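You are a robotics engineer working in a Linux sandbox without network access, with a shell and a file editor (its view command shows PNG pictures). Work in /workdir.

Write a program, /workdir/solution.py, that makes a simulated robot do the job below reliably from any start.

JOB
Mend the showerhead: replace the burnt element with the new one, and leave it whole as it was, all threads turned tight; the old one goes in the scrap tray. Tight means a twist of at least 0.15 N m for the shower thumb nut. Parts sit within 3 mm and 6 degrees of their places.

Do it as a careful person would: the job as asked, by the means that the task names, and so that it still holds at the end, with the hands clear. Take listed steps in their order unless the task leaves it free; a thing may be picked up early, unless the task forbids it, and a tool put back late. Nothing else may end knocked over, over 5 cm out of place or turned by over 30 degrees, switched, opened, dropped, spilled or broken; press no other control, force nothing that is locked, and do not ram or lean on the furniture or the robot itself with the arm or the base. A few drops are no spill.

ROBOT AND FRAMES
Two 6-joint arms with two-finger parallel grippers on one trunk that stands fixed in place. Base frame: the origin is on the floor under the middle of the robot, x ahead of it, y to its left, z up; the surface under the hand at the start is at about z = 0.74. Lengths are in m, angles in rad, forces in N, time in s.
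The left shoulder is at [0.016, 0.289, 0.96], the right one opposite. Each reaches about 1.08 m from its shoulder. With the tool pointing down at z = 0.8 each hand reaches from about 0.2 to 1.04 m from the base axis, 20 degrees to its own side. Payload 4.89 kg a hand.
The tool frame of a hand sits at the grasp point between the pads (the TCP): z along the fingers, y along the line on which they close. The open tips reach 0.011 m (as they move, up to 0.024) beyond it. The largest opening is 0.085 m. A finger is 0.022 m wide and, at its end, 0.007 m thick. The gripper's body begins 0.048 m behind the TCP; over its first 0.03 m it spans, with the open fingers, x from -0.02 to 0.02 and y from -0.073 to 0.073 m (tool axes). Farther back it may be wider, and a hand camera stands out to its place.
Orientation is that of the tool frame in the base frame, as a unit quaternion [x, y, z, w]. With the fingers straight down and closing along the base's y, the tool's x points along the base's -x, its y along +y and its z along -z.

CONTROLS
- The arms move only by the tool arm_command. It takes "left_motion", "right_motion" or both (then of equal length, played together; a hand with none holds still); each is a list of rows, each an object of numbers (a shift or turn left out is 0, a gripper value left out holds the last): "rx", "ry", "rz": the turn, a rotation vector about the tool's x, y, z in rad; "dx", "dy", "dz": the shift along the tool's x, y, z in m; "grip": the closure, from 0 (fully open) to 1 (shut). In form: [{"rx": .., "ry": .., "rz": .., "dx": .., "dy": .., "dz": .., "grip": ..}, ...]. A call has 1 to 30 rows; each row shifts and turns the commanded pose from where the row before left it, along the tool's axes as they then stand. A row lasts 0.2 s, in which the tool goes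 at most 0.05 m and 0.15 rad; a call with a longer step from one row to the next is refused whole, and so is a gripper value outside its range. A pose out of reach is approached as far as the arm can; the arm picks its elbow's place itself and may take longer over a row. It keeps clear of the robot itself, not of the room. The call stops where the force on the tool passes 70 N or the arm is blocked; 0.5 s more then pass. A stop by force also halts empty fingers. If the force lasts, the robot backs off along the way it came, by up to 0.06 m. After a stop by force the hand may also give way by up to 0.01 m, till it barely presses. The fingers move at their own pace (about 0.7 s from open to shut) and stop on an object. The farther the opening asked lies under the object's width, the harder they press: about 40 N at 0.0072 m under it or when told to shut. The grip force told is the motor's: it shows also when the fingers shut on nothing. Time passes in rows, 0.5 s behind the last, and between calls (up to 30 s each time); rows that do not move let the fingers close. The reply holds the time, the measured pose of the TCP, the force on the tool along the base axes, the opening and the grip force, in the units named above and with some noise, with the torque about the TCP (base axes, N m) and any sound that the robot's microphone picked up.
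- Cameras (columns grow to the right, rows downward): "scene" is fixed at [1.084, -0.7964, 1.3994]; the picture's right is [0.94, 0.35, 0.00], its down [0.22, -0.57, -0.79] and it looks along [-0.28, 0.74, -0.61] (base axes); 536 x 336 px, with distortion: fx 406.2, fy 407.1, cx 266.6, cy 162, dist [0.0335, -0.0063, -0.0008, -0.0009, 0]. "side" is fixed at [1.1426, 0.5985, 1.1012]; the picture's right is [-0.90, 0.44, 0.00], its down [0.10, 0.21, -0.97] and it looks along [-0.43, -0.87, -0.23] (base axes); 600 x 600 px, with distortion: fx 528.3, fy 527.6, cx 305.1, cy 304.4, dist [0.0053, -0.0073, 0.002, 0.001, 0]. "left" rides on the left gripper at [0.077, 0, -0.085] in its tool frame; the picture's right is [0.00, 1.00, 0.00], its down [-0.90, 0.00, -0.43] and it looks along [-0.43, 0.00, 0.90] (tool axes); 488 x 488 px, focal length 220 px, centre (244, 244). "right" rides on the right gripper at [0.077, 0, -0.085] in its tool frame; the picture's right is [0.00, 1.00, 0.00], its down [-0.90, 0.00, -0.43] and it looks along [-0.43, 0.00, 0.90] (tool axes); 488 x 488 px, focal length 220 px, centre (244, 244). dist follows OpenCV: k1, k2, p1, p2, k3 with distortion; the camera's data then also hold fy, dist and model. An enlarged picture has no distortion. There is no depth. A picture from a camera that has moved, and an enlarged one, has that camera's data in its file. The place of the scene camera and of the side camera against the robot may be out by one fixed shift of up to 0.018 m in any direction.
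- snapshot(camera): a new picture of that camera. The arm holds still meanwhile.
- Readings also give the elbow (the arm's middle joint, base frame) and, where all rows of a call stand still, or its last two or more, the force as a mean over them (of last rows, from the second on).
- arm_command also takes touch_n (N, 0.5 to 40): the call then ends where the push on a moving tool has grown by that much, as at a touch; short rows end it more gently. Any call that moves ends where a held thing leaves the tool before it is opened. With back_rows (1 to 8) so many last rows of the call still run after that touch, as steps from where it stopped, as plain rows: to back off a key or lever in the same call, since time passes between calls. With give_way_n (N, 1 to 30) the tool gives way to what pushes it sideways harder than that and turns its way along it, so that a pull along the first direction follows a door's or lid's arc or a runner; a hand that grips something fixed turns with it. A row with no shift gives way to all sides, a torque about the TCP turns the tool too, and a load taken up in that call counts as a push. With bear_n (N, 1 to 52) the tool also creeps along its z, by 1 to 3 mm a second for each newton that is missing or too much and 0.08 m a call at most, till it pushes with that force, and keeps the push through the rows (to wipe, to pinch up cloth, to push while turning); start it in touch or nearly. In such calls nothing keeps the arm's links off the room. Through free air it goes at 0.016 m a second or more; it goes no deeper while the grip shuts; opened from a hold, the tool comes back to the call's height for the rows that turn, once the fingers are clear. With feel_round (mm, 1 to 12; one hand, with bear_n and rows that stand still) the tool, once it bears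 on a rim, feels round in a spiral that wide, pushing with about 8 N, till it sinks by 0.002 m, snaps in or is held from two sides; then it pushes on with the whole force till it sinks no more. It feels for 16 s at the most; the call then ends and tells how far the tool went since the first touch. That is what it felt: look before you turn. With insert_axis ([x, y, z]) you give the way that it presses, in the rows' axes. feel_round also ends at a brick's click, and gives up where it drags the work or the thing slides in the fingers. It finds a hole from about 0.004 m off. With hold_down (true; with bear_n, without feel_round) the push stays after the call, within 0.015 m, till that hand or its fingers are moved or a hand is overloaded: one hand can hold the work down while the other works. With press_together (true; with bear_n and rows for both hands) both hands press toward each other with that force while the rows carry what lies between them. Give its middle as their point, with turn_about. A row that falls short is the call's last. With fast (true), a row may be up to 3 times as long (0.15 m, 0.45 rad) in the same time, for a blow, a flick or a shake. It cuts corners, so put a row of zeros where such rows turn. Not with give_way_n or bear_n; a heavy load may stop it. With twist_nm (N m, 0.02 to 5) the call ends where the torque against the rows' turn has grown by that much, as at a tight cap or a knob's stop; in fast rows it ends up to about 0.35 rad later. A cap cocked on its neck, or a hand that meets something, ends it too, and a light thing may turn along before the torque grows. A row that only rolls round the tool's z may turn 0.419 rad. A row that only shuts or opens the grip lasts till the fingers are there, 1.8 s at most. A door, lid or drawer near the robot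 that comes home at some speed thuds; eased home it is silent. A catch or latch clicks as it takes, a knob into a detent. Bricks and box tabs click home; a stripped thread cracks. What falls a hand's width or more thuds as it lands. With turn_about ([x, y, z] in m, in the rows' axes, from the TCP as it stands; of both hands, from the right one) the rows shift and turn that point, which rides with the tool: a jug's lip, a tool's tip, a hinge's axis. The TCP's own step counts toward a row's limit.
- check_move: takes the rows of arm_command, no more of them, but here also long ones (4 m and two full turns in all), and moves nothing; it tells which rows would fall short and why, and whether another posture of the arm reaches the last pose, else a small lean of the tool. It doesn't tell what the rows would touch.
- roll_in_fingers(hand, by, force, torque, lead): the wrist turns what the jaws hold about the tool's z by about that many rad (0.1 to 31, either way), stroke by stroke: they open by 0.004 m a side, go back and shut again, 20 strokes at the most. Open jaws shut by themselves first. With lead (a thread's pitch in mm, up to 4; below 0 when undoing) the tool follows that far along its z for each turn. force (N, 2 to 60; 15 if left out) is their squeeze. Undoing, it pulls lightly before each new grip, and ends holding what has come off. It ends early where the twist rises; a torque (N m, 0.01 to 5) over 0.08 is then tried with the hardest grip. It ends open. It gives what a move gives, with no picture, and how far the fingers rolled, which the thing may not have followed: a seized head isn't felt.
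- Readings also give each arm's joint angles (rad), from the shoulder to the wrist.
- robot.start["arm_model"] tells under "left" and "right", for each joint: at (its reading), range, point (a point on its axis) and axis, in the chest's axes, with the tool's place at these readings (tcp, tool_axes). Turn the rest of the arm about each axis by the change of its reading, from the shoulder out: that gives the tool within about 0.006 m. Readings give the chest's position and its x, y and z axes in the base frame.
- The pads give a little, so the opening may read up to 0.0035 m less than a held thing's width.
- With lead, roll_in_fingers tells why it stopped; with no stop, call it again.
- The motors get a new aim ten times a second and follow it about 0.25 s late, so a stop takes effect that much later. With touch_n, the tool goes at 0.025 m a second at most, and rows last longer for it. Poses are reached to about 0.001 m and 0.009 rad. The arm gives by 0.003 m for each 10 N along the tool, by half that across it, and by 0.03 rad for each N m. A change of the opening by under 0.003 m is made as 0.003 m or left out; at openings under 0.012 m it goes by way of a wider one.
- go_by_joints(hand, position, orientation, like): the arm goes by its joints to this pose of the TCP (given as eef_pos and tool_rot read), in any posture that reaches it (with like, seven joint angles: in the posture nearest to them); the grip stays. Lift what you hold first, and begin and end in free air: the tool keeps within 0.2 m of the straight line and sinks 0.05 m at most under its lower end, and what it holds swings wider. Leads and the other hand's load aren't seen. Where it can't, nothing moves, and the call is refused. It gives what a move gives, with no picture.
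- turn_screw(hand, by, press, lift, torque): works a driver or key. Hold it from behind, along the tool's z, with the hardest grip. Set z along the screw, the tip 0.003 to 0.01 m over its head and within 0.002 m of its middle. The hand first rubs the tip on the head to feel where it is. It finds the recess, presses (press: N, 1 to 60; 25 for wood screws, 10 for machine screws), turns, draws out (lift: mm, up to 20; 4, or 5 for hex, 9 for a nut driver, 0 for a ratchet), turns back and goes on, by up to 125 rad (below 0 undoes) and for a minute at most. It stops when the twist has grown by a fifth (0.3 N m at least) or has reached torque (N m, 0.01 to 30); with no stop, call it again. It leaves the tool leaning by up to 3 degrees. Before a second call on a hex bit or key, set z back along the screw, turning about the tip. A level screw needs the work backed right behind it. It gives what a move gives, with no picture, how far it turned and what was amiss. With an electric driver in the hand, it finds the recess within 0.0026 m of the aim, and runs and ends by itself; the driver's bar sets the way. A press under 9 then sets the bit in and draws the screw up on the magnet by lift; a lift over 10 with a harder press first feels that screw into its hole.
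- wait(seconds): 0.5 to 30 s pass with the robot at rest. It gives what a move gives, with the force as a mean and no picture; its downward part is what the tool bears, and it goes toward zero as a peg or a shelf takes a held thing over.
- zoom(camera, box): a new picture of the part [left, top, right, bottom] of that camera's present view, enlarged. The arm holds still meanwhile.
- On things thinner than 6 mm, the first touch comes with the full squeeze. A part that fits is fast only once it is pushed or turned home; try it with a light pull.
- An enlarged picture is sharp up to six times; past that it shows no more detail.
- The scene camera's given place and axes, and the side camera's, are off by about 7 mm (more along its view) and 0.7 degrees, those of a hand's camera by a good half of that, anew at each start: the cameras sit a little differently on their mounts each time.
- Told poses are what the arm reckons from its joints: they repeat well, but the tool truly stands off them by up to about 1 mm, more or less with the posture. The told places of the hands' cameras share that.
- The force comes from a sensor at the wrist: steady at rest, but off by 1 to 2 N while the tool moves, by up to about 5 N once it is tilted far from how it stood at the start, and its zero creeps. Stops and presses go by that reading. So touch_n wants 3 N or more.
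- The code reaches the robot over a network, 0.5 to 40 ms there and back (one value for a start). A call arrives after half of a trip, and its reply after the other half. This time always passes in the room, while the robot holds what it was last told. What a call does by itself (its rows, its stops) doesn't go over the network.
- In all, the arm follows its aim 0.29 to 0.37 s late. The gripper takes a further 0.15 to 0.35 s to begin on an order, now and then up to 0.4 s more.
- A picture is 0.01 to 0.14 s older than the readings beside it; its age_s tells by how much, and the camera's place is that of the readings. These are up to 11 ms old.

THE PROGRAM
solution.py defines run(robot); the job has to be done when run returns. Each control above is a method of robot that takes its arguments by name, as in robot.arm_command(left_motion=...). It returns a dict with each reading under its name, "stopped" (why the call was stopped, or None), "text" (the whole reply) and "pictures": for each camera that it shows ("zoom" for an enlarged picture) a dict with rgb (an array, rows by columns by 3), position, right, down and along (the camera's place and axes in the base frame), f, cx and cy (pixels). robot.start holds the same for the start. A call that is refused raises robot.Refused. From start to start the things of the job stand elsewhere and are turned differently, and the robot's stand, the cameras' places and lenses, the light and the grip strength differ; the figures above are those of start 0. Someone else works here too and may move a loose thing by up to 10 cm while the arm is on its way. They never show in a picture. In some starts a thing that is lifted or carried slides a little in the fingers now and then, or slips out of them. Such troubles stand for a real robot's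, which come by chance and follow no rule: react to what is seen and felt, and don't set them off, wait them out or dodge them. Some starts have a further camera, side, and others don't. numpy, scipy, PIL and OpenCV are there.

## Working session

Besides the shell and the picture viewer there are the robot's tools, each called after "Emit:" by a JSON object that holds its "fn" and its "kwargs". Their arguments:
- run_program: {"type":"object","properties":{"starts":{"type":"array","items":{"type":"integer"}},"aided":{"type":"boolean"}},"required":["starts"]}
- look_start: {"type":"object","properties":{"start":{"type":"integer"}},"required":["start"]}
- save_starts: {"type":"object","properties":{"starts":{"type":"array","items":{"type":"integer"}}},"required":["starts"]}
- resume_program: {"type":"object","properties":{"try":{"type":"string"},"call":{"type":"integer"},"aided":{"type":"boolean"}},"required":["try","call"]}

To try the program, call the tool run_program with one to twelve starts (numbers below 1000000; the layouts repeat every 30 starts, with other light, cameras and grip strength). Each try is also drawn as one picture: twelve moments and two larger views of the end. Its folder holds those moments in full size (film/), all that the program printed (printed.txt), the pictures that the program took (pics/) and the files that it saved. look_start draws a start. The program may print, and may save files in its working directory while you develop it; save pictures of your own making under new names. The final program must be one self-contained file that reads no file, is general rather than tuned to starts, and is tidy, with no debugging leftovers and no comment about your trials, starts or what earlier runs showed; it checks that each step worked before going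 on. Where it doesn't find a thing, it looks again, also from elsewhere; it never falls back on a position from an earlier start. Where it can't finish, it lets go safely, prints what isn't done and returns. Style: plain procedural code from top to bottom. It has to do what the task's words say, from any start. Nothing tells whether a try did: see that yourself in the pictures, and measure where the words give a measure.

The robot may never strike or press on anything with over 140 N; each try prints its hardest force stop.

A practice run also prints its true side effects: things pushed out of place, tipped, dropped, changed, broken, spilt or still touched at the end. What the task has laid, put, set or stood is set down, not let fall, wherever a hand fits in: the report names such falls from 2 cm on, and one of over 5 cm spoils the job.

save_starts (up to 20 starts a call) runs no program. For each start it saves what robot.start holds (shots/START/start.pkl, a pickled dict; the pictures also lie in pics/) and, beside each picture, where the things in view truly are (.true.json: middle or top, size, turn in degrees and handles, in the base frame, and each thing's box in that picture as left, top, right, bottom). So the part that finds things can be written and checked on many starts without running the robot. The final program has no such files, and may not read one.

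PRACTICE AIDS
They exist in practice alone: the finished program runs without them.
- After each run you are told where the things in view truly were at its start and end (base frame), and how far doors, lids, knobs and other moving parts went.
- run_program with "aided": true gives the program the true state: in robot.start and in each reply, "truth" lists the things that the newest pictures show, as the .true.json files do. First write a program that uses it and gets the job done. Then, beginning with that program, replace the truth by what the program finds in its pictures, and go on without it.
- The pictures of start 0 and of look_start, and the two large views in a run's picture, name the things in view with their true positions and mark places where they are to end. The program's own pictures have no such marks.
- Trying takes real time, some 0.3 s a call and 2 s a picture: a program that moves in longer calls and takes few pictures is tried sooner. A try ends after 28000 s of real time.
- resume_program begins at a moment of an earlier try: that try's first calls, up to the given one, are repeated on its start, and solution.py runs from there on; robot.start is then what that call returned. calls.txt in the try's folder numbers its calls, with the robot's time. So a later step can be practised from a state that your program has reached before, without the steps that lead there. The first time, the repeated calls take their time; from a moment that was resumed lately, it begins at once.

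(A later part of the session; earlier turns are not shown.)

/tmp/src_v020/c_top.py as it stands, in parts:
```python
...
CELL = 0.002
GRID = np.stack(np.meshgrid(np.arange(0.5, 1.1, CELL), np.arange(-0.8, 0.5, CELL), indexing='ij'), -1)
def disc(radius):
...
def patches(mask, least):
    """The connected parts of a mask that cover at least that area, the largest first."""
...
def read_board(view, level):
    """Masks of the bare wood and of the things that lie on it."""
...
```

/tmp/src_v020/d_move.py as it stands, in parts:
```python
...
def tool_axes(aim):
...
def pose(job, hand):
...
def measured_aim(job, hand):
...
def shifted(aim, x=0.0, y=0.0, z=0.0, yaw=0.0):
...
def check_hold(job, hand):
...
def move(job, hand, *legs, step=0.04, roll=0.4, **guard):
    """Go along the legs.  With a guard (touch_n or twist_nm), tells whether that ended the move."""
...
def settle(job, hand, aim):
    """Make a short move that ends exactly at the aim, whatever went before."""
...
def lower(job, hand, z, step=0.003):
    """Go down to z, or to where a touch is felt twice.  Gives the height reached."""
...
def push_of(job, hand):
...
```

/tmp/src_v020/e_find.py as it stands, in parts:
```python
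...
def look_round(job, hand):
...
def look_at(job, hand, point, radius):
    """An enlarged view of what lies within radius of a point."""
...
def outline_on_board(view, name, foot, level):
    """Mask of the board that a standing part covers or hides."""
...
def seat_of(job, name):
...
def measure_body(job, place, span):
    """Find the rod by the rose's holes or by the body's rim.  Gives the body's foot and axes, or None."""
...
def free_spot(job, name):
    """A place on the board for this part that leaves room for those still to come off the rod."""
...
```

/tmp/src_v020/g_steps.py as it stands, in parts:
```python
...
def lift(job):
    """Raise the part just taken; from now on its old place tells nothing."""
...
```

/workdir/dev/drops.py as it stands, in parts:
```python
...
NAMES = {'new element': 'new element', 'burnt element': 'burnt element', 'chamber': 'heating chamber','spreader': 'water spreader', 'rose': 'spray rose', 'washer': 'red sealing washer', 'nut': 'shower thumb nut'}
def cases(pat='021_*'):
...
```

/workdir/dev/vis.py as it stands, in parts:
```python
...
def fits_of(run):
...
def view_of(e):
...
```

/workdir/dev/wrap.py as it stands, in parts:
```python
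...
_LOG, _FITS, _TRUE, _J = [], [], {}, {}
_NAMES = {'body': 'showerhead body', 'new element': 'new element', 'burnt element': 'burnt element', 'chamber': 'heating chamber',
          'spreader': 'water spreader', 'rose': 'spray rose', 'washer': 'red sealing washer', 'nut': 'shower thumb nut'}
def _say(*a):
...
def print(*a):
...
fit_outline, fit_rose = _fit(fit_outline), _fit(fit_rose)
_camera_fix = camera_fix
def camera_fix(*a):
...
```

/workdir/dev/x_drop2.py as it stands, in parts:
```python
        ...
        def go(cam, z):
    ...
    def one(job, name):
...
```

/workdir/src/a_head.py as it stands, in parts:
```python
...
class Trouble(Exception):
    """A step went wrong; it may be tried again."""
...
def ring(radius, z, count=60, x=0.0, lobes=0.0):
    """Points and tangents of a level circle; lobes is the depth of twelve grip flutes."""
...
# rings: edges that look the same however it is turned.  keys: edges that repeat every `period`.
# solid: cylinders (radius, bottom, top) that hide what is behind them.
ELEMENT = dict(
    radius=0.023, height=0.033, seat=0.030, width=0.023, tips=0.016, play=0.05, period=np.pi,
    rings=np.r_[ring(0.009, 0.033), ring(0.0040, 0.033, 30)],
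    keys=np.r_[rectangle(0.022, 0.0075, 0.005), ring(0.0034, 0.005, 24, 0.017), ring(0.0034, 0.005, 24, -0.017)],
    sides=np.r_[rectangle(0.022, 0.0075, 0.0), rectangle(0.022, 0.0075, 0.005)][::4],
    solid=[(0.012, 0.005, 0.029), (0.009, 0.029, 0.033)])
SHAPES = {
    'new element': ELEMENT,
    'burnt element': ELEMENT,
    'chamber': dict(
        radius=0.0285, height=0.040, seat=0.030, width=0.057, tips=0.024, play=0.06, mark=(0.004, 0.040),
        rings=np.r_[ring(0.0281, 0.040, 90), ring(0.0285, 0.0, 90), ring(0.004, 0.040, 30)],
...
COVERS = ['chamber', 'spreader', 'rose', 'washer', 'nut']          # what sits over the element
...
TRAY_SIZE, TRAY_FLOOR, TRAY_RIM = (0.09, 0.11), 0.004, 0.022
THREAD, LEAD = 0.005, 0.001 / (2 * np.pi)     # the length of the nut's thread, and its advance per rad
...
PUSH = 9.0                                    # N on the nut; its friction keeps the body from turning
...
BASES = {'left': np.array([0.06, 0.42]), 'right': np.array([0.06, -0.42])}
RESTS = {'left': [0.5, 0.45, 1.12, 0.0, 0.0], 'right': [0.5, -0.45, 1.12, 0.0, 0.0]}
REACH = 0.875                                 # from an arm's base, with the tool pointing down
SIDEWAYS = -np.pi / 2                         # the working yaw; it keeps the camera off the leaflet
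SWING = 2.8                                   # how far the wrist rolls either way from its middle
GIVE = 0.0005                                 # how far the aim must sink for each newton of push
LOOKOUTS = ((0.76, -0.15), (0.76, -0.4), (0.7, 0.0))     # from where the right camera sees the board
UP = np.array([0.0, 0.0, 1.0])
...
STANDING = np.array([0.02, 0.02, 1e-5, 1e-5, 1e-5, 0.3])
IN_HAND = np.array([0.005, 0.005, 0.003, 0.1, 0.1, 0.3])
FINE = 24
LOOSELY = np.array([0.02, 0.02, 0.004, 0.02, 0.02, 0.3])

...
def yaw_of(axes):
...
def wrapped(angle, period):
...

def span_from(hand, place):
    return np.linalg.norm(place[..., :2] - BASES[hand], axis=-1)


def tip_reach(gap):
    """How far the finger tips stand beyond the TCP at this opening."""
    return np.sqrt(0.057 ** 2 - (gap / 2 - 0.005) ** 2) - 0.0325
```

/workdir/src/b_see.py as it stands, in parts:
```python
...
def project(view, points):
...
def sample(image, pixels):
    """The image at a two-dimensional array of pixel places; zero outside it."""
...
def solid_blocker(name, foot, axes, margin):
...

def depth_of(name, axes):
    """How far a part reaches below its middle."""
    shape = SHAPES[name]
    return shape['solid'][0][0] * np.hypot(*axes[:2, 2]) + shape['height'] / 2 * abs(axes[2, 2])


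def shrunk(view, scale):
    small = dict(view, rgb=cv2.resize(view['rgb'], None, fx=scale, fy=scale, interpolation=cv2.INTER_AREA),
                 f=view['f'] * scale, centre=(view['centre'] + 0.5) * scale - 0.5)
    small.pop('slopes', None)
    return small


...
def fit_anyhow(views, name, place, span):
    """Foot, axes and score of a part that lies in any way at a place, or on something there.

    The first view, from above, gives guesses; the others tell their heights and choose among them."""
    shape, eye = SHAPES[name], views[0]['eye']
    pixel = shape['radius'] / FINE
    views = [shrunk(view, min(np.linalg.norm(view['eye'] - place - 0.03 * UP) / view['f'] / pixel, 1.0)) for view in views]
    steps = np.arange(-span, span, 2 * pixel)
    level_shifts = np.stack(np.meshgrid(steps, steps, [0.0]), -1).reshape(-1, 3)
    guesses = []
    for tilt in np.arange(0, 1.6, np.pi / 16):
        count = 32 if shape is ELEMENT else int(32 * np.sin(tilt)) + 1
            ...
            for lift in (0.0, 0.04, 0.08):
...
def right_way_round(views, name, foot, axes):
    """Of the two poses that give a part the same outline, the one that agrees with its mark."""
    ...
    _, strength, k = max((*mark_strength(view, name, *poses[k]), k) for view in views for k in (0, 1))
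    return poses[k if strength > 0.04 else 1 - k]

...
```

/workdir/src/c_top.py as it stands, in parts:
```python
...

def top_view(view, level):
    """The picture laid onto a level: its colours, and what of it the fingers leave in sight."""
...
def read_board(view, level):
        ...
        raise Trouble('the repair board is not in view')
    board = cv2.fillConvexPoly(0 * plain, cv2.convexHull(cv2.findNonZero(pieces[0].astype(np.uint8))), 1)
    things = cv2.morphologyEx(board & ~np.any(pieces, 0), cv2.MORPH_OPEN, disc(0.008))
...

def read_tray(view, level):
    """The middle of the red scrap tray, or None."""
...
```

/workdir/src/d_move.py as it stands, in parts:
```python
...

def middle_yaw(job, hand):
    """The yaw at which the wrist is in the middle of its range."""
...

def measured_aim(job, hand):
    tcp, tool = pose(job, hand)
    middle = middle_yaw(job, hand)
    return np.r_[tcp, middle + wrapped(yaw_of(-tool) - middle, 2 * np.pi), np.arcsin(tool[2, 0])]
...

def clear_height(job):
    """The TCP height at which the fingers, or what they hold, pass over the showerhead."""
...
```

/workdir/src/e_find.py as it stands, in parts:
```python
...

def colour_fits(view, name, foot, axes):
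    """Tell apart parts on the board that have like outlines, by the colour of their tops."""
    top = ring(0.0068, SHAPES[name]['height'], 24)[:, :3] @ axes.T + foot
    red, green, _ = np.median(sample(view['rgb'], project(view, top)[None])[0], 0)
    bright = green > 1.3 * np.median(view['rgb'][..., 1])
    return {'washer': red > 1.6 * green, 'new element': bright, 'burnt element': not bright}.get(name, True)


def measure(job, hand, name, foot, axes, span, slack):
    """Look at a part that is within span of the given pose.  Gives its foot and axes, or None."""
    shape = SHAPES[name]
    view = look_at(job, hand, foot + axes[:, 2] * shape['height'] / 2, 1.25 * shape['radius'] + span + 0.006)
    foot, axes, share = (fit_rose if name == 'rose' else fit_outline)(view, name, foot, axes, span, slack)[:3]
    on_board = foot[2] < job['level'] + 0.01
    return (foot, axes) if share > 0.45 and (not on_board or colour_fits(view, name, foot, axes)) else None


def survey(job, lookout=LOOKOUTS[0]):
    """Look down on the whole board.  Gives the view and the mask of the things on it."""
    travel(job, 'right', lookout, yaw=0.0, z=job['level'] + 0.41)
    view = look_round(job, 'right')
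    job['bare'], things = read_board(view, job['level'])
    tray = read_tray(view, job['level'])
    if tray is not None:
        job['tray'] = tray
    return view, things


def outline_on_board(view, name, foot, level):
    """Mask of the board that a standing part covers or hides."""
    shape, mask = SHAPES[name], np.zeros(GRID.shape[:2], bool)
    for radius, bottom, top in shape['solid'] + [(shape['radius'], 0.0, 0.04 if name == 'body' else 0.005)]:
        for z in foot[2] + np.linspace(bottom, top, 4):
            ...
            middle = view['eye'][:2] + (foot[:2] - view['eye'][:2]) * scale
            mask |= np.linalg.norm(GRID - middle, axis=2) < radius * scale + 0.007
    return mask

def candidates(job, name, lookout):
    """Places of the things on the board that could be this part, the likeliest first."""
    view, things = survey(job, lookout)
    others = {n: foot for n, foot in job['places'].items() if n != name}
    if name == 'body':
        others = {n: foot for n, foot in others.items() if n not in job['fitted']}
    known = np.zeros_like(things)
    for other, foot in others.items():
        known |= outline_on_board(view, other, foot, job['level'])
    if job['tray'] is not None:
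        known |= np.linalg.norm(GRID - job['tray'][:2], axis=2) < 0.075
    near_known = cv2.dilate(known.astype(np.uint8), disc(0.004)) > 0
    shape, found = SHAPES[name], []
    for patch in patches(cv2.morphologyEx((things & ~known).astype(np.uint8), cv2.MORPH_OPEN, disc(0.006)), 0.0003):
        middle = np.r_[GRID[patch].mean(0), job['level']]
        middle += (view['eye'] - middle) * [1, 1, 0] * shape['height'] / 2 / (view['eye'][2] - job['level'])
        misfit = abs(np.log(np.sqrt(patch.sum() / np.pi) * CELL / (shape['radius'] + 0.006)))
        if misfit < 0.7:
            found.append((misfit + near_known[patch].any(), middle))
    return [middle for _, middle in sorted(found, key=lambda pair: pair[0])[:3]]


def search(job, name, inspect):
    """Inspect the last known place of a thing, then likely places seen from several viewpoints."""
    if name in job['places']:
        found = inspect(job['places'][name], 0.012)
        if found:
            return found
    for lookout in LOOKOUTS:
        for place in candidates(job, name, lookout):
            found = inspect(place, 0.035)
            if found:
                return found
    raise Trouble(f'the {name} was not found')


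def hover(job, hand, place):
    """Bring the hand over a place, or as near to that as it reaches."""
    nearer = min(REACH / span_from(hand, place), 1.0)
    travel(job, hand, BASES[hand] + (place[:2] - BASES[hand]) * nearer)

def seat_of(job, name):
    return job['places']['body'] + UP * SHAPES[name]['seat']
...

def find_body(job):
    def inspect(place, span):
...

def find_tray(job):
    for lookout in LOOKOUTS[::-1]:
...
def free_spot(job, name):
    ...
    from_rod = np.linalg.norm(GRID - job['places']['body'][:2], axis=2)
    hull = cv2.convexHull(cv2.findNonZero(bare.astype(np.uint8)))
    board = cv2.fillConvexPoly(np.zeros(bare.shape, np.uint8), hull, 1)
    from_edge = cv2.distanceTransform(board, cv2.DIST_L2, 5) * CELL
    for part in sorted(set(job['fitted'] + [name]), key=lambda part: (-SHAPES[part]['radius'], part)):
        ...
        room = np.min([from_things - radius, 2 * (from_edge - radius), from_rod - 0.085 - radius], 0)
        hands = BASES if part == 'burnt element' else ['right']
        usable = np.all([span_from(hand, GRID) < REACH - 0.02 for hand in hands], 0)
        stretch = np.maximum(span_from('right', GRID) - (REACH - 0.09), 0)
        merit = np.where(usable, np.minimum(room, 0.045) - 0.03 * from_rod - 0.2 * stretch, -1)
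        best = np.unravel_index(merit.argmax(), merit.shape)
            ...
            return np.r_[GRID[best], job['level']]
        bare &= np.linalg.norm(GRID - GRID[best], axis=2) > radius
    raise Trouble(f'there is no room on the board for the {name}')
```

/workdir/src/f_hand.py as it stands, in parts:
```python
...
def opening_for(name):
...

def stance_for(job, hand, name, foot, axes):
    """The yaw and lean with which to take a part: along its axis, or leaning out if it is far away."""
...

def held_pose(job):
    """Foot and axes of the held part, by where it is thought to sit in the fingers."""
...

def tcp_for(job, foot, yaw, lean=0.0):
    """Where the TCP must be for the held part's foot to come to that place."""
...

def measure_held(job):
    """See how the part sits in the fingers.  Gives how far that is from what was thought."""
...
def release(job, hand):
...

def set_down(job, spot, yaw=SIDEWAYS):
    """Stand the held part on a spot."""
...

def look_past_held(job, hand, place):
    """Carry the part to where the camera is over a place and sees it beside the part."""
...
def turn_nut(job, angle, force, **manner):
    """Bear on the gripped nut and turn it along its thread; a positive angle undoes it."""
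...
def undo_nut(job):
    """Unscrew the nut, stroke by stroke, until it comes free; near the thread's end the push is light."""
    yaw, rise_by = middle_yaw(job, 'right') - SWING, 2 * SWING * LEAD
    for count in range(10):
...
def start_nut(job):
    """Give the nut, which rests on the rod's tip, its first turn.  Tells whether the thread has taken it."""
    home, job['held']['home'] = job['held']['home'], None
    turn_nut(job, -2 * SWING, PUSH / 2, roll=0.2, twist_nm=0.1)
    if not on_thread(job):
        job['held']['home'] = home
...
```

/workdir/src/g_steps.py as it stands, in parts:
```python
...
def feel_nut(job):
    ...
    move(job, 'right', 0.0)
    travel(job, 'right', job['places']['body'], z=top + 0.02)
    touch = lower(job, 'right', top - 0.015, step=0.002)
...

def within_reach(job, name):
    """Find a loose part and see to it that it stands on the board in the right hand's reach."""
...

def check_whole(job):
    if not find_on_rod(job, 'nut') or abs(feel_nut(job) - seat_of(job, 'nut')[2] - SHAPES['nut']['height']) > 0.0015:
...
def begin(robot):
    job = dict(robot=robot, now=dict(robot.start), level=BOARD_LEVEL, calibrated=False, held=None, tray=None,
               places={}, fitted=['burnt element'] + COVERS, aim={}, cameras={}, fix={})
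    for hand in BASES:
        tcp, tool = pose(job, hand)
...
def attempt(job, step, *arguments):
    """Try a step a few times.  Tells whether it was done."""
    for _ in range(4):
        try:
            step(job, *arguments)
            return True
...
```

```bash
cd /workdir; export PYTHONPATH=$PYTHONPATH:/workdir:/workdir/dev; python3 - <<'E'
def edit(f, *pairs):
    s=open(f).read()
    for a,b in pairs:
        if isinstance(a,tuple):
            i=s.index(a[0]); j=s.index(a[1],i) if a[1] else len(s); s=s[:i]+b+s[j:]
        else:
            assert a in s,(f,a); s=s.replace(a,b)
    open(f,'w').write(s)
edit('src/a_head.py',
 ("FINE = 24\n",""),
 ("GIVE = 0.0005 ","LEANS = (-0.55, 1.3)                          # how far the tool leans near the board; the camera is low at the first\nGIVE = 0.0005 "),
 ("# solid: cylinders","# sides: edges that help when it has fallen over.  mark: radius and height of a pattern on one end.\n# solid: cylinders"),
 ("def tip_reach(gap):",'''def middle_yaw(hand, place):
    """The tool's yaw at which the wrist is in the middle of its range when the hand is over a place."""
    x, y = place[:2] - BASES[hand]
    return np.arctan2(y, x) + np.arcsin(0.134 / np.hypot(x, y)) * np.sign(BASES[hand][1])


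def in_reach(name, place, margin=0.0):
    """Whether the hands that have to take a part can do so at this place."""
    hands = BASES if name == 'burnt element' else ['right']
    return np.all([span_from(hand, place) < REACH - margin for hand in hands], 0)


def tip_reach(gap):'''))
edit('src/b_see.py',("shape['radius'] / FINE","shape['radius'] / 24"),("strength > 0.04","strength > 0.035"))
edit('src/c_top.py',
 (("def read_tray",None),'''def read_changes(view, before, level):
    """Mask of what is new since an earlier picture from the same place; shadows do not count."""
    shade, seen = top_view(view, level)
    change = shade - top_view(before, level)[0]
    change -= np.median(change[seen], 0)
    new = seen & ((change.std(2) > 0.09) | (change.mean(2) > 0.3))
    return cv2.morphologyEx(new.astype(np.uint8), cv2.MORPH_CLOSE, disc(0.004)) > 0


def read_tray(view, level):
    """The middle of the red scrap tray, or None, and whether something lies in it."""
    shade, seen = top_view(view, level + TRAY_RIM)
    red = seen & (shade[..., 0] - shade[..., 1] - 2 * np.maximum(shade[..., 1] - shade[..., 2], 0) > 0.3)
    for patch in patches(cv2.morphologyEx(red.astype(np.uint8), cv2.MORPH_CLOSE, disc(0.004)), 0.003):
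        border = cv2.convexHull(GRID[patch].astype(np.float32))
        middle, size, _ = cv2.minAreaRect(border)
        if np.abs(np.sort(size) - TRAY_SIZE).max() < 0.015 and cv2.contourArea(border) > 0.88 * np.prod(size):
            return np.r_[middle, level], cv2.erode(hull_of(patch) & ~patch, disc(0.006)).any()
    return None, False
'''),
 ("def top_view(",'''def hull_of(mask):
    mask = mask.astype(np.uint8)
    return cv2.fillConvexPoly(0 * mask, cv2.convexHull(cv2.findNonZero(mask)), 1)


def around(place, radius):
    return np.linalg.norm(GRID - place[:2], axis=2) < radius


def top_view('''),
 ("cv2.fillConvexPoly(0 * plain, cv2.convexHull(cv2.findNonZero(pieces[0].astype(np.uint8))), 1)","hull_of(pieces[0])"))
edit('src/d_move.py',
 (("def middle_yaw","def measured_aim"),""),
 ("middle = middle_yaw(job, hand)","middle = middle_yaw(hand, tcp)"),
 (("def clear_height",None),'''def clear_height(job, lean=0.0):
    """The TCP height at which the fingers, or what they hold, pass over the showerhead."""
    held, below = job['held'], 0.031
    if held:
        middle = middle_of(held['name'], held['foot'], held['axes'])
        below = max(middle[2] + depth_of(held['name'], held['axes']), below)
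    return job['level'] + 0.124 + below + 0.05 * abs(np.sin(lean))


def upright(aim):
    """The aim with no lean that has the wrist over the same place."""
    return np.r_[aim[:2] - 0.17 * tool_axes(aim)[:2, 2], aim[2:4], 0.0]


def rise(job, hand, step=0.04):
    """Go up to the clear height and let the tool hang straight."""
    aim = job['aim'][hand]
    if aim[2] < clear_height(job, aim[4]) - 0.001:
        move(job, hand, shifted(aim, z=clear_height(job, aim[4]) - aim[2]), step=step)
    if abs(aim[4]) > 0.02:
        move(job, hand, upright(job['aim'][hand]))


def rest(job, hand):
    """Take the hand up and back over the leaflet, out of the way."""
    home = np.array(RESTS[hand])
    if not np.allclose(job['aim'][hand], home):
        rise(job, hand)
        x, y = job['aim'][hand][:2]
        move(job, hand, np.r_[min(x, 0.68), y, home[2:]], home)


def travel(job, hand, place, yaw=SIDEWAYS, z=0.0, lean=0.0):
    """Bring the TCP over a place, at the clear height or at a greater z, by a way that is free."""
    rest(job, 'left' if hand == 'right' else 'right')
    rise(job, hand)
    goal = np.r_[place[:2], max(z, clear_height(job, lean)), yaw, lean]
    legs = [upright(goal), goal] if lean else [goal]
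    if job['aim'][hand][0] < 0.6:
        legs.insert(0, np.r_[0.68, goal[1], RESTS[hand][2:]])
    if np.abs(goal - job['aim'][hand]).max() > 0.01:
        move(job, hand, *legs)
    if (np.abs(measured_aim(job, hand) - goal) > [0.02, 0.02, 0.02, 0.1, 0.1]).any():
        job['aim'][hand] = measured_aim(job, hand)
        raise Trouble(f'the {hand} hand does not reach that far')
    settle(job, hand, goal)
'''))
edit('src/b_see.py',
 (("def depth_of","def shrunk"),""))
edit('src/a_head.py',("def span_from",'''def middle_of(name, foot, axes):
    return foot + axes[:, 2] * SHAPES[name]['height'] / 2


def depth_of(name, axes):
    """How far a part so turned reaches below its middle."""
    shape = SHAPES[name]
    return shape['solid'][0][0] * np.hypot(*axes[:2, 2]) + shape['height'] / 2 * abs(axes[2, 2])


def span_from'''))
edit('src/e_find.py',
 (("def colour_fits","def outline_on_board"),'''def colour_fits(view, name, foot, axes):
    """Tell apart loose parts that have like outlines, by the colour of their tops."""
    top = ring(0.0068, SHAPES[name]['height'] - 0.001, 24)[:, :3] @ axes.T + foot
    red, green, _ = np.median(sample(view['rgb'], project(view, top)[None])[0], 0)
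    bright = green > 1.3 * np.median(view['rgb'][..., 1])
    return {'washer': red > 1.6 * green, 'new element': bright, 'burnt element': not bright}.get(name, True)


def measure(job, hand, name, foot, axes, span, slack):
    """Look at a part that is within span of the given pose.  Gives its foot and axes, or None."""
    view = look_at(job, hand, middle_of(name, foot, axes), 1.25 * SHAPES[name]['radius'] + span + 0.006)
    foot, axes, share = (fit_rose if name == 'rose' else fit_outline)(view, name, foot, axes, span, slack)[:3]
    if share < 0.45:
        return None
    if foot[2] > job['level'] + 0.01:
        return foot, axes
    return right_way_round([view], name, foot, axes) if colour_fits(view, name, foot, axes) else None


def survey(job, lookout=LOOKOUTS[0]):
    """Look down on the whole board, and note what is bare of it and where the tray is.  Gives the view."""
    travel(job, 'right', lookout, yaw=0.0, z=job['level'] + 0.41)
    view = look_round(job, 'right')
    job['bare'], job['things'] = read_board(view, job['level'])
    job['first views'].setdefault(lookout, view)
    tray = read_tray(view, job['level'])[0]
    if tray is not None:
        job['tray'] = tray
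    return view


'''),
 ("mask |= np.linalg.norm(GRID - middle, axis=2) < radius * scale + 0.007","mask |= around(middle, radius * scale + 0.007)"),
 (("def candidates","def seat_of"),'''def candidates(job, name, lookout):
    """Places of the things on the board, or new beside it, that could be this part, the likeliest first."""
    view = survey(job, lookout)
    known = np.zeros(GRID.shape[:2], bool) if job['tray'] is None else around(job['tray'], 0.06)
    for other, foot in job['places'].items():
        if other != name and not (name == 'body' and other in job['fitted']):
            known |= outline_on_board(view, other, foot, job['level'])
    near_known = cv2.dilate(known.astype(np.uint8), disc(0.004)) > 0
    shape, found, places = SHAPES[name], [], []
    for mask in (job['things'], read_changes(view, job['first views'][lookout], job['level'])):
        for patch in patches(cv2.morphologyEx((mask & ~known).astype(np.uint8), cv2.MORPH_OPEN, disc(0.006)), 0.0003):
            middle = np.r_[GRID[patch].mean(0), job['level']]
            middle += (view['eye'] - middle) * [1, 1, 0] * shape['height'] / 2 / (view['eye'][2] - job['level'])
            misfit = abs(np.log(np.sqrt(patch.sum() / np.pi) * CELL / (shape['radius'] + 0.006)))
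            if misfit < 0.8 and middle[0] > 0.58:
                found.append((misfit + 0.5 * near_known[patch].any(), middle))
    for _, middle in sorted(found, key=lambda pair: pair[0]):
        if all(np.linalg.norm(middle - place) > 0.02 for place in places):
            places.append(middle)
    return places[:4]


def search(job, name, inspect):
    """Inspect the last known place of a thing, then likely places seen from several viewpoints."""
    found = name in job['places'] and inspect(job['places'][name], 0.012)
    for lookout in LOOKOUTS:
        for place in [] if found else candidates(job, name, lookout):
            found = found or inspect(place, 0.035)
    return found


def hover(job, place, z=0.0):
    """Bring the right hand over a place, or as near to that as it may go."""
    base = BASES['right']
    x, y = base + (place[:2] - base) * min(REACH / span_from('right', place), 1.0)
    travel(job, 'right', (max(x, 0.64), y), z=z)


'''),
 (("def find_body","def find_tray"),'''def look_for_body(job):
    def inspect(place, span):
        hover(job, place)
        return measure_body(job, place, span)
    return search(job, 'body', inspect)


def find_body(job):
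    found = look_for_body(job)
    if not found:
        raise Trouble('the showerhead was not found')
    return found


def find_on_rod(job, name):
    """Gives the foot and axes of a part if it sits on its seat as the topmost one, else None."""
    found = look_for_body(job) and measure(job, 'right', name, seat_of(job, name), np.eye(3), 0.004, STANDING)
    if found:
        job['fitted'] = [other for other in job['fitted'] if other != name] + [name]
        job['places'][name] = found[0]
    return found


def inspect_anyhow(job, name, place, span):
    """Look at a place from above and from three sides.  Gives foot, axes and score of a part that lies there."""
    others = [solid_blocker(other, foot, np.eye(3), 0.001) for other, foot in job['places'].items()
              if other != name and np.linalg.norm((foot - place)[:2]) < 0.1]
    views = []
    move(job, 'right', 0.085)
    for x, y in ((0, 0), (0.12, 0), (0, 0.12), (-0.12, 0)):
        hover(job, place + [x, y - 0.077, 0], job['level'] + 0.21)
        views.append(look_at(job, 'right', place + 0.05 * UP, SHAPES[name]['radius'] + span + 0.03))
        views[-1]['blockers'] += others
    foot, axes, score = fit_anyhow(views, name, place, span)
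    return (*right_way_round(views, name, foot, axes), score * colour_fits(views[0], name, foot, axes))


def find_fallen(job, name):
    """Look for a part that has fallen over, or onto or beside something.  Gives its foot and axes."""
    fits = [inspect_anyhow(job, name, job['places']['body'], max(0.065 - SHAPES[name]['radius'], 0.025))]
    for lookout in LOOKOUTS:
        for place in candidates(job, name, lookout) if fits[-1][2] < 0.38 else []:
            if fits[-1][2] < 0.38:
                fits.append(inspect_anyhow(job, name, place, 0.025))
        foot, axes, score = max(fits, key=lambda fit: fit[2])
        if score > 0.2:
            return foot, axes
    raise Trouble(f'the {name} was not found')


def find_loose(job, name):
    """Find a part that is off the rod, wherever it has got to.  Gives its foot and axes."""
    def inspect(place, span):
        hover(job, place)
        return measure(job, 'right', name, np.r_[place[:2], job['level']], np.eye(3), span, STANDING)
    foot, axes = search(job, name, inspect) or find_fallen(job, name)
    job['places'][name] = foot
    return foot, axes


'''),
 ('''    hull = cv2.convexHull(cv2.findNonZero(bare.astype(np.uint8)))
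    board = cv2.fillConvexPoly(np.zeros(bare.shape, np.uint8), hull, 1)
''','''    board = hull_of(bare)
'''),
 ('''        hands = BASES if part == 'burnt element' else ['right']
        usable = np.all([span_from(hand, GRID) < REACH - 0.02 for hand in hands], 0)
''',''),
 ("np.where(usable, np.minimum(room, 0.045) - 0.03 * from_rod - 0.2 * stretch, -1)","np.where(in_reach(part, GRID, 0.02), np.minimum(room, 0.045) - 0.03 * from_rod - 0.2 * stretch, -1)"),
 ("bare &= np.linalg.norm(GRID - GRID[best], axis=2) > radius","bare &= ~around(GRID[best], radius)"))
edit('src/f_hand.py',
 (("def stance_for","def held_pose"),'''def height_map(job, name):
    """How high the other things reach over the board; the leaflet stands along its near edge."""
    heights = np.zeros(GRID.shape[:2], np.float32)
    for patch in patches(job['things'], 0.006):
        heights[patch] = 0.04
    for other, foot in job['places'].items():
        for radius, _, top in SHAPES[other]['solid'] if other != name else ():
            heights = np.maximum(heights, around(foot, radius) * np.float32(foot[2] + top - job['level']))
    heights[GRID[..., 0] < GRID[job['bare']][:, 0].min() - 0.04] = 0.2
    return cv2.blur(cv2.dilate(heights, disc(0.004)), (5, 5))


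def best_stance(job, hand, name, options):
    """Choose among (cost, place of the finger tips, yaw, lean) so that the open hand has room and reaches."""
    back = np.arange(0, 0.3, 0.012)
    half_x = np.interp(back, (0.06, 0.072, 0.11, 0.16), (0.011, 0.02, 0.04, 0.05))
    half_y = np.interp(back, (0, 0.072, 0.11, 0.16), (opening_for(name) / 2 + 0.007, 0.073, 0.073, 0.04))
    hull = np.concatenate([np.c_[x * half_x, y * half_y, -back] for x in (-1, 0, 1) for y in (-1, 1)]
                          + [np.c_[x * half_x, 0 * back, -back][back > 0.07] for x in (-1, 1)]
                          + [[(0.095, y, -0.1) for y in (-0.03, 0, 0.03)]])
    heights = height_map(job, name) + np.float32(job['level'])

    def total(option):
        cost, tips, yaw, lean = option
        points = tips + hull @ tool_axes([0, 0, 0, yaw, lean]).T
        buried = sample(heights, (points[None, :, 1::-1] - GRID[0, 0, ::-1]) / CELL)[0] - points[:, 2]
        wrist = upright(np.r_[tips, yaw, lean])
        strain = max(span_from(hand, wrist) - REACH, 0) + max(abs(yaw - middle_yaw(hand, wrist)) - SWING, 0)
        return cost + 20 * np.maximum(buried, 0).sum() + 100 * strain + 0.05 * abs(yaw - SIDEWAYS)

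    return min(options, key=total)[2:]


def skew_of(axes):
    """The lean at which a part stands upright, from its axes in those of the tool."""
    return np.arctan2(axes[0, 2], -axes[2, 2])


def grip_point(name, foot, axes, tool):
    """Where the finger tips take a part: low on its side, or past its middle if it has fallen over."""
    shape, middle = SHAPES[name], middle_of(name, foot, axes)
    if abs(axes[2, 2]) < 0.5:
        return middle + 0.003 * axes[:, 2] * (shape is ELEMENT) + 0.006 * tool[:, 2]
    axis = axes[:, 2] * np.sign(axes[2, 2])
    skew = tool[:, 0] @ axis
    low = shape['tips'] - shape['height'] / 2 + 0.011 * abs(skew)
    return middle + low * axis + 0.02 * skew * tool[:, 0] * [1, 1, 0]


def stance_for(job, hand, name, foot, axes):
    """The yaw and lean with which to take a part so that it can then be stood upright."""
    tilt, turns = np.arccos(np.clip(axes[2, 2], -1, 1)), np.arange(-24, 25) * np.pi / 12
    if np.sin(tilt) > 0.08:
        yaws = np.arctan2(axes[1, 2], axes[0, 2]) + turns[::12]
    elif 'element' in name:                    # its plate must stay in sight
        yaws = [yaw_of(axes) + turn for turn in turns[::2] if abs(wrapped(turn, np.pi)) < 0.6]
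    else:
        yaws = turns
    options = []
    for yaw in yaws:
        for lean in {LEANS[0], -0.25, 0.0, 0.25, 0.45, 0.7, 0.85, *np.clip([-tilt, tilt], LEANS[0], 0.85).round(2)}:
            tool = tool_axes([0, 0, 0, yaw, lean])
            skew = skew_of(tool.T @ axes)
            cost = 2 * abs(skew - np.clip(skew, *LEANS)) + abs(skew) * (3 if name == 'rose' else 0.6) + 0.2 * (lean < 0)
            options.append((cost, grip_point(name, foot, axes, tool), yaw, lean))
    return best_stance(job, hand, name, options)


def grasp(job, hand, name, foot, axes, home, stance=None):
    """Close the fingers on a part.  home is where to put it if things go wrong; None is on the spot."""
    yaw, lean = stance or stance_for(job, hand, name, foot, axes)
    tool = tool_axes([0, 0, 0, yaw, lean])
    tips = grip_point(name, foot, axes, tool)
    tcp = tips - tool[:, 2] * tip_reach(SHAPES[name]['width'])
    over = tcp[2] - tips[2] + middle_of(name, foot, axes)[2] + depth_of(name, axes) + 0.002 + 0.03 * abs(lean)
    move(job, hand, opening_for(name))
    travel(job, hand, tcp, yaw, over + 0.005, lean)
    move(job, hand, shifted(job['aim'][hand], z=over - job['aim'][hand][2]))
    if lower(job, hand, tcp[2], step=0.005) > tcp[2] + 0.003:
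        raise Trouble(f'the fingers met something on their way to the {name}')
    idle = dict(idle_push=push_of(job, hand), idle_twist=job['now'][hand + '_moment'][2])
    move(job, hand, 0.0)
    job['held'] = dict(idle, hand=hand, name=name, home=home,
                       foot=(foot - pose(job, hand)[0]) @ tool * [1, 0, 1], axes=tool.T @ axes)
    check_hold(job, hand)


'''),
 (("def tcp_for","def measure_held"),""),
 (("def set_down","def look_past_held"),'''def set_down(job, spot):
    """Stand the held part on a spot, or let it tip over toward that if the tool cannot lean so far."""
    held = job['held']
    hand, name, skew = held['hand'], held['name'], skew_of(held['axes'])
    leans = np.clip(skew, *LEANS) * np.array([1.0, 0.85, 0.7]) if abs(skew) > 0.1 else [0.0]

    def tcp_for(yaw, lean):
        tool = tool_axes([0, 0, 0, yaw, lean])
        return spot + depth_of(name, tool @ held['axes']) * UP - tool @ middle_of(name, held['foot'], held['axes'])

    reach = tip_reach(SHAPES[name]['width'])
    yaw, lean = best_stance(job, hand, name, [
        (abs(skew - lean), tcp_for(yaw, lean) + reach * tool_axes([0, 0, 0, yaw, lean])[:, 2], yaw, lean)
        for yaw in np.arange(-12, 13) * np.pi / 12 for lean in leans])
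    tcp = tcp_for(yaw, lean)
    travel(job, hand, tcp, yaw, lean=lean)
    move(job, hand, shifted(job['aim'][hand], z=tcp[2] + 0.018 + 0.03 * abs(lean) - job['aim'][hand][2]))
    lower(job, hand, tcp[2] - 0.008)
    job['places'][name] = np.r_[middle_of(name, *held_pose(job))[:2], spot[2]]
    release(job, hand)


'''),
 ("middle_yaw(job, 'right')","middle_yaw('right', job['places']['body'])"),
 ("    turn_nut(job, -2 * SWING, PUSH / 2, roll=0.2, twist_nm=0.1)\n","    turn_nut(job, -2 * SWING, PUSH / 2, roll=0.2, twist_nm=0.1)\n"))
edit('src/g_steps.py',
 (("def within_reach","def check_whole"),'''def stand_on_board(job, name):
    """Find a loose part and see to it that it stands upright on the board, in reach.  Gives its foot and axes."""
    for _ in range(5):
        foot, axes = find_loose(job, name)
        if axes[2, 2] > 0.995 and abs(foot[2] - job['level']) < 0.003 and in_reach(name, foot):
            return foot, axes
        grasp(job, 'right', name, foot, axes, free_spot(job, name))
        lift(job)
        set_down(job, job['held']['home'])
    raise Trouble(f'the {name} does not come to stand on the board')


def take_off(job, name):
    """Take the topmost part off the rod and stand it on the board."""
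    spot = free_spot(job, name)
    found = find_on_rod(job, name)
    if found:
        if name == 'nut':
            undo_nut(job)
            job['held']['home'] = spot
        else:
            grasp(job, 'right', name, *found, spot)
        lift(job)
        set_down(job, spot)
    elif name == 'nut' and name in job['fitted']:
        raise Trouble('the nut is not seen on its seat')
    stand_on_board(job, name)


def bring_over_rod(job, name):
    """Line the held part up with the rod, and the element's holes with the pins."""
    look_past_held(job, 'right', job['places']['body'])
    measure_held(job)
    body = measure_body(job, job['places']['body'], 0.012)
    if not body:
        raise Trouble('the showerhead is not where it was')
    yaw = middle_yaw('right', body[0]) + SWING if name == 'nut' else SIDEWAYS
    for _ in range(3):
        if name == 'new element':
            turn = yaw_of(body[1]) - yaw_of(held_pose(job)[1])
            yaw = SIDEWAYS + wrapped(job['aim']['right'][3] + turn - SIDEWAYS, np.pi)
        travel(job, 'right', body[0] - tool_axes([0, 0, 0, yaw, 0]) @ job['held']['foot'], yaw)
        if measure_held(job) < 0.0008:
            break
    if held_pose(job)[1][2, 2] < np.cos(SHAPES[name]['play']):
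        raise Trouble(f'the {name} has tilted in the fingers')


def lower_onto_rod(job, name):
    """Let the held part down to its seat, the nut to its thread; where it catches, try a little aside."""
    shape, centre, below = SHAPES[name], job['aim']['right'], job['held']['foot'][2]
    seat = seat_of(job, name)[2] + THREAD * (name == 'nut')
    landing = seat + max(below, tip_reach(shape['width'])) + shape.get('drop', 0.002)
    for x, y in ring(0.0014, 0.0, 6)[[0, 3, 1, 4, 2, 5, 0], :2]:
        if lower(job, 'right', seat + below - 0.004) < landing and (name != 'nut' or start_nut(job)):
            return
        raised = shifted(job['aim']['right'], z=0.006)
        move(job, 'right', raised, np.r_[centre[:2] + [x, y], raised[2], centre[3:]], step=0.01)
    raise Trouble(f'the {name} does not go onto the rod')


def push_washer_home(job):
    """Come down astride the rod, in case the washer hangs on its tip."""
    top = seat_of(job, 'washer')[2] + SHAPES['washer']['height']
    move(job, 'right', 0.013)
    travel(job, 'right', job['places']['body'])
    lower(job, 'right', top + tip_reach(0.013) + 0.0005, step=0.002)
    move(job, 'right', shifted(job['aim']['right'], z=0.012), opening_for('washer'))


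def put_on(job, name):
    """Take a part from the board and fit it on the rod."""
    if name in COVERS and name not in job['places'] and find_on_rod(job, name):
        return
    foot, axes = stand_on_board(job, name)
    grasp(job, 'right', name, foot, axes, foot)
    lift(job)
    bring_over_rod(job, name)
    lower_onto_rod(job, name)
    release(job, 'right')
    if name == 'washer':
        push_washer_home(job)
    if name != 'nut' and not find_on_rod(job, name):
        raise Trouble(f'the {name} is not seen on its seat')


def tray_is_filled(job):
    return any(read_tray(survey(job, lookout), job['level'])[1] for lookout in LOOKOUTS[::-2])


def scrap(job):
    """Lay the burnt element in the tray, with the left hand if that is too far for the right one."""
    name = 'burnt element'
    if name not in job['places'] and tray_is_filled(job):
        return
    foot, axes = stand_on_board(job, name)
    hand = 'right' if span_from('right', job['tray']) < REACH else 'left'
    grasp(job, hand, name, foot, axes, foot)
    lift(job)
    look_past_held(job, hand, job['tray'])
    tray = read_tray(look_round(job, hand), job['level'])[0]
    if tray is None or span_from(hand, tray) > REACH + 0.01:
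        raise Trouble('the scrap tray is not where it was')
    set_down(job, tray + UP * TRAY_FLOOR)
    del job['places'][name]
    if not tray_is_filled(job):
        raise Trouble(f'the {name} is not seen in the tray')


'''),
 ("fitted=['burnt element'] + COVERS, aim={}, cameras={}, fix={})","fitted=['burnt element'] + COVERS, aim={}, cameras={}, fix={})\n    job['first views'] = {}"),
 ("    for _ in range(4):\n        try:\n            step(","    for _ in range(5):\n        try:\n            step("),
 ("    travel(job, 'right', job['places']['body'], z=top + 0.02)","    travel(job, 'right', job['places']['body'], z=top + 0.02)"))
E
python3 - <<'E'
s=open('/workdir/dev/wrap.py').read()
s=s.replace("_camera_fix = camera_fix",'''_fit_anyhow = fit_anyhow
def fit_anyhow(views, name, place, span):
    t0 = _time.process_time(); r = _fit_anyhow(views, name, place, span); t = _TRUE.get(_NAMES.get(name))
    _FITS[-4]['any'] = dict(name=name, place=place, span=span, result=r, places=dict(_J['job']['places']))
    _say('c%d   anyhow' % _J['n'], name, 'q %.2f' % r[2], 'mid', middle_of(name, *r[:2]) * 1e3, 'tilt %.0f' % np.degrees(np.arccos(min(1, r[1][2, 2]))),
         t and 'err %s tilt %s' % ((middle_of(name, *r[:2]) - t['centre']) * 1e3, t['tilt']), 't %.0f' % (_time.process_time() - t0))
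    return r
_camera_fix = camera_fix''',1)
open('/workdir/dev/wrap.py','w').write(s)
E
cat > dev/t_cand.py <<'E'
from drops import *
miss=0;n=0;cnt=[]
for c in cases():
    v=view_of(c['survey']); lv=c['survey']['level']; T=c['survey']['truth']
    job=dict(level=lv,tray=read_tray(view_of(c['first']),lv)[0],fitted=[],places={}); job['first views']={0:view_of(c['first'])}
    for k,tn in NAMES.items():
        if tn in T and k!=c['name']: job['places'][k]=np.r_[T[tn]['centre'][:2],T[tn]['foot_top_z'][0]]
    job['places']['body']=np.r_[c['first']['truth']['spray rose']['centre'][:2],lv]
    job['bare'],job['things']=read_board(v,lv); globals()['survey']=None
    import vis; vis.survey=lambda job,l:v
    P=vis.candidates(job,c['name'],0); d=[np.linalg.norm(p[:2]-c['t']['centre'][:2]) for p in P]; n+=1; cnt.append(len(P))
    if not d or min(d)>.015 or np.argmin(d)>0: print(c['id'],c['name'],c['t']['tilt'],np.round(d,3), 'from rod %.3f'%np.linalg.norm(job['places']['body'][:2]-c['t']['centre'][:2]))
print(n,np.bincount(cnt))
for d in sorted(glob.glob('runs/020_*')):
    print(d[-2:],''.join('-EF'[(r[0] is not None)+r[1]] for r in (read_tray(view_of(e),e['level']) for e in fits_of(os.path.basename(d)) if e['control']=='snapshot')),end=' ')
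E
python3 dev/t_cand.py
```

```text
start61:78 nut 180 [0.147 0.815 0.002 0.354] from rod 0.281
start61:112 washer 0 [0.345 0.002 0.415 0.122] from rod 0.188
start61:135 rose 5 [0.088] from rod 0.001
start62:81 nut 0 [0.168 0.002 0.177 0.446] from rod 0.080
start62:113 washer 0 [0.583 0.002 0.491 0.617] from rod 0.128
start62:226 burnt element 0 [0.388 0.075 0.305 0.32 ] from rod 0.092
start62:245 burnt element 90 [0.321 0.005 0.096 0.238] from rod 0.155
start62:282 new element 0 [0.585 0.002 0.511 0.216] from rod 0.125
start63:76 nut 0 [0.438 0.003 0.604 0.596] from rod 0.210
start63:95 nut 90 [0.47  0.69  0.669 0.685] from rod 0.436
start63:192 new element 0 [0.232 0.007 0.38  0.111] from rod 0.138
start64:75 nut 0 [0.382 0.317 0.002 0.341] from rod 0.169
start64:94 nut 90 [0.249 0.343 0.411 0.165] from rod 0.229
start64:128 washer 0 [0.31  0.369 0.339 0.25 ] from rod 0.145
start64:205 chamber 22 [0.537 0.086 0.22  0.462] from rod 0.004
start65:74 nut 0 [0.767 0.003 0.844 0.583] from rod 0.240
start65:93 nut 90 [0.695 0.775 0.568 0.599] from rod 0.176
start65:127 washer 0 [0.545 0.787 0.708 0.915] from rod 0.177
start65:152 rose 0 [0.794 0.004 0.293] from rod 0.210
start65:171 rose 0 [0.817 0.004 0.326] from rod 0.240
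start65:196 spreader 0 [0.669 0.678 0.61  0.006] from rod 0.098
start65:285 burnt element 90 [0.44  0.435 0.367 0.216] from rod 0.163
start67:75 nut 0 [0.258 0.62  0.003 0.624] from rod 0.175
start67:94 nut 90 [0.238 0.7   0.71  0.132] from rod 0.265
start67:128 washer 0 [0.44  0.528 0.002 0.448] from rod 0.097
start67:196 chamber 0 [0.54  0.176 0.004 0.429] from rod 0.097
start67:241 burnt element 0 [0.337 0.006 0.369 0.517] from rod 0.140
start67:279 new element 90 [0.674 0.002 0.159 0.572] from rod 0.226
start68:110 washer 0 [0.945 0.002 0.361 0.222] from rod 0.269
start68:170 new element 0 [0.325 0.531 0.579 0.001] from rod 0.123
start69:75 nut 0 [0.153 0.259 0.596 0.313] from rod 0.086
start69:94 nut 0 [0.409 0.57  0.248 0.349] from rod 0.074
start69:119 washer 0 [0.279 0.108 0.461 0.449] from rod 0.111
start69:188 spreader 0 [0.497 0.209 0.138 0.693] from rod 0.203
start69:222 chamber 90 [0.228 0.402 0.634 0.133] from rod 0.136
start69:257 burnt element 110 [0.09  0.526 0.356 0.338] from rod 0.212
start69:291 new element 0 [0.445 0.247 0.702 0.001] from rod 0.200
start71:75 nut 90 [0.673 0.281 0.452 0.004] from rod 0.151
start71:196 chamber 21 [0.382 0.52  0.092 0.166] from rod 0.004
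start73:75 nut 90 [0.672 0.006 0.421 0.18 ] from rod 0.106
start73:109 washer 0 [0.803 0.88  0.001 0.636] from rod 0.269
start73:196 chamber 18 [0.09  0.595 0.384] from rod 0.001
start74:109 washer 0 [0.305 0.423 0.    0.177] from rod 0.077
start74:132 rose 15 [0.353 0.069 0.069] from rod 0.002
start77:76 nut 0 [0.117 0.748 0.815 0.831] from rod 0.175
start77:95 nut 180 [0.769 0.308 0.002 0.14 ] from rod 0.192
start77:129 washer 0 [0.051 0.62  0.688 0.13 ] from rod 0.151
start77:242 chamber 0 [0.148 0.22  0.005 0.733] from rod 0.176
start77:288 burnt element 90 [0.214 0.478 0.452 0.196] from rod 0.176
start77:322 new element 0 [0.159 0.002 0.2   0.713] from rod 0.141
74 [ 0  1  1  6 66]Traceback (most recent call last):
  File "/workdir/dev/t_cand.py", line 15, in <module>
    print(d[-2:],''.join('-EF'[(r[0] is not None)+r[1]] for r in (read_tray(view_of(e),e['level']) for e in fits_of(os.path.basename(d)) if e['control']=='snapshot')),end=' ')
                 ~~~~~~~^^^^^^^^^^^^^^^^^^^^^^^^^^^^^^^^^^^^^^^^^^^^^^^^^^^^^^^^^^^^^^^^^^^^^^^^^^^^^^^^^^^^^^^^^^^^^^^^^^^^^^^^^^^^^^^^^^^^^^^^^^^^^^^^^^^^^^^^^^^^^^
  File "/workdir/dev/t_cand.py", line 15, in <genexpr>
    print(d[-2:],''.join('-EF'[(r[0] is not None)+r[1]] for r in (read_tray(view_of(e),e['level']) for e in fits_of(os.path.basename(d)) if e['control']=='snapshot')),end=' ')
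                         ~~~~~^^^^^^^^^^^^^^^^^^^^^^^^^
TypeError: string indices must be integers, not 'numpy.bool'
```

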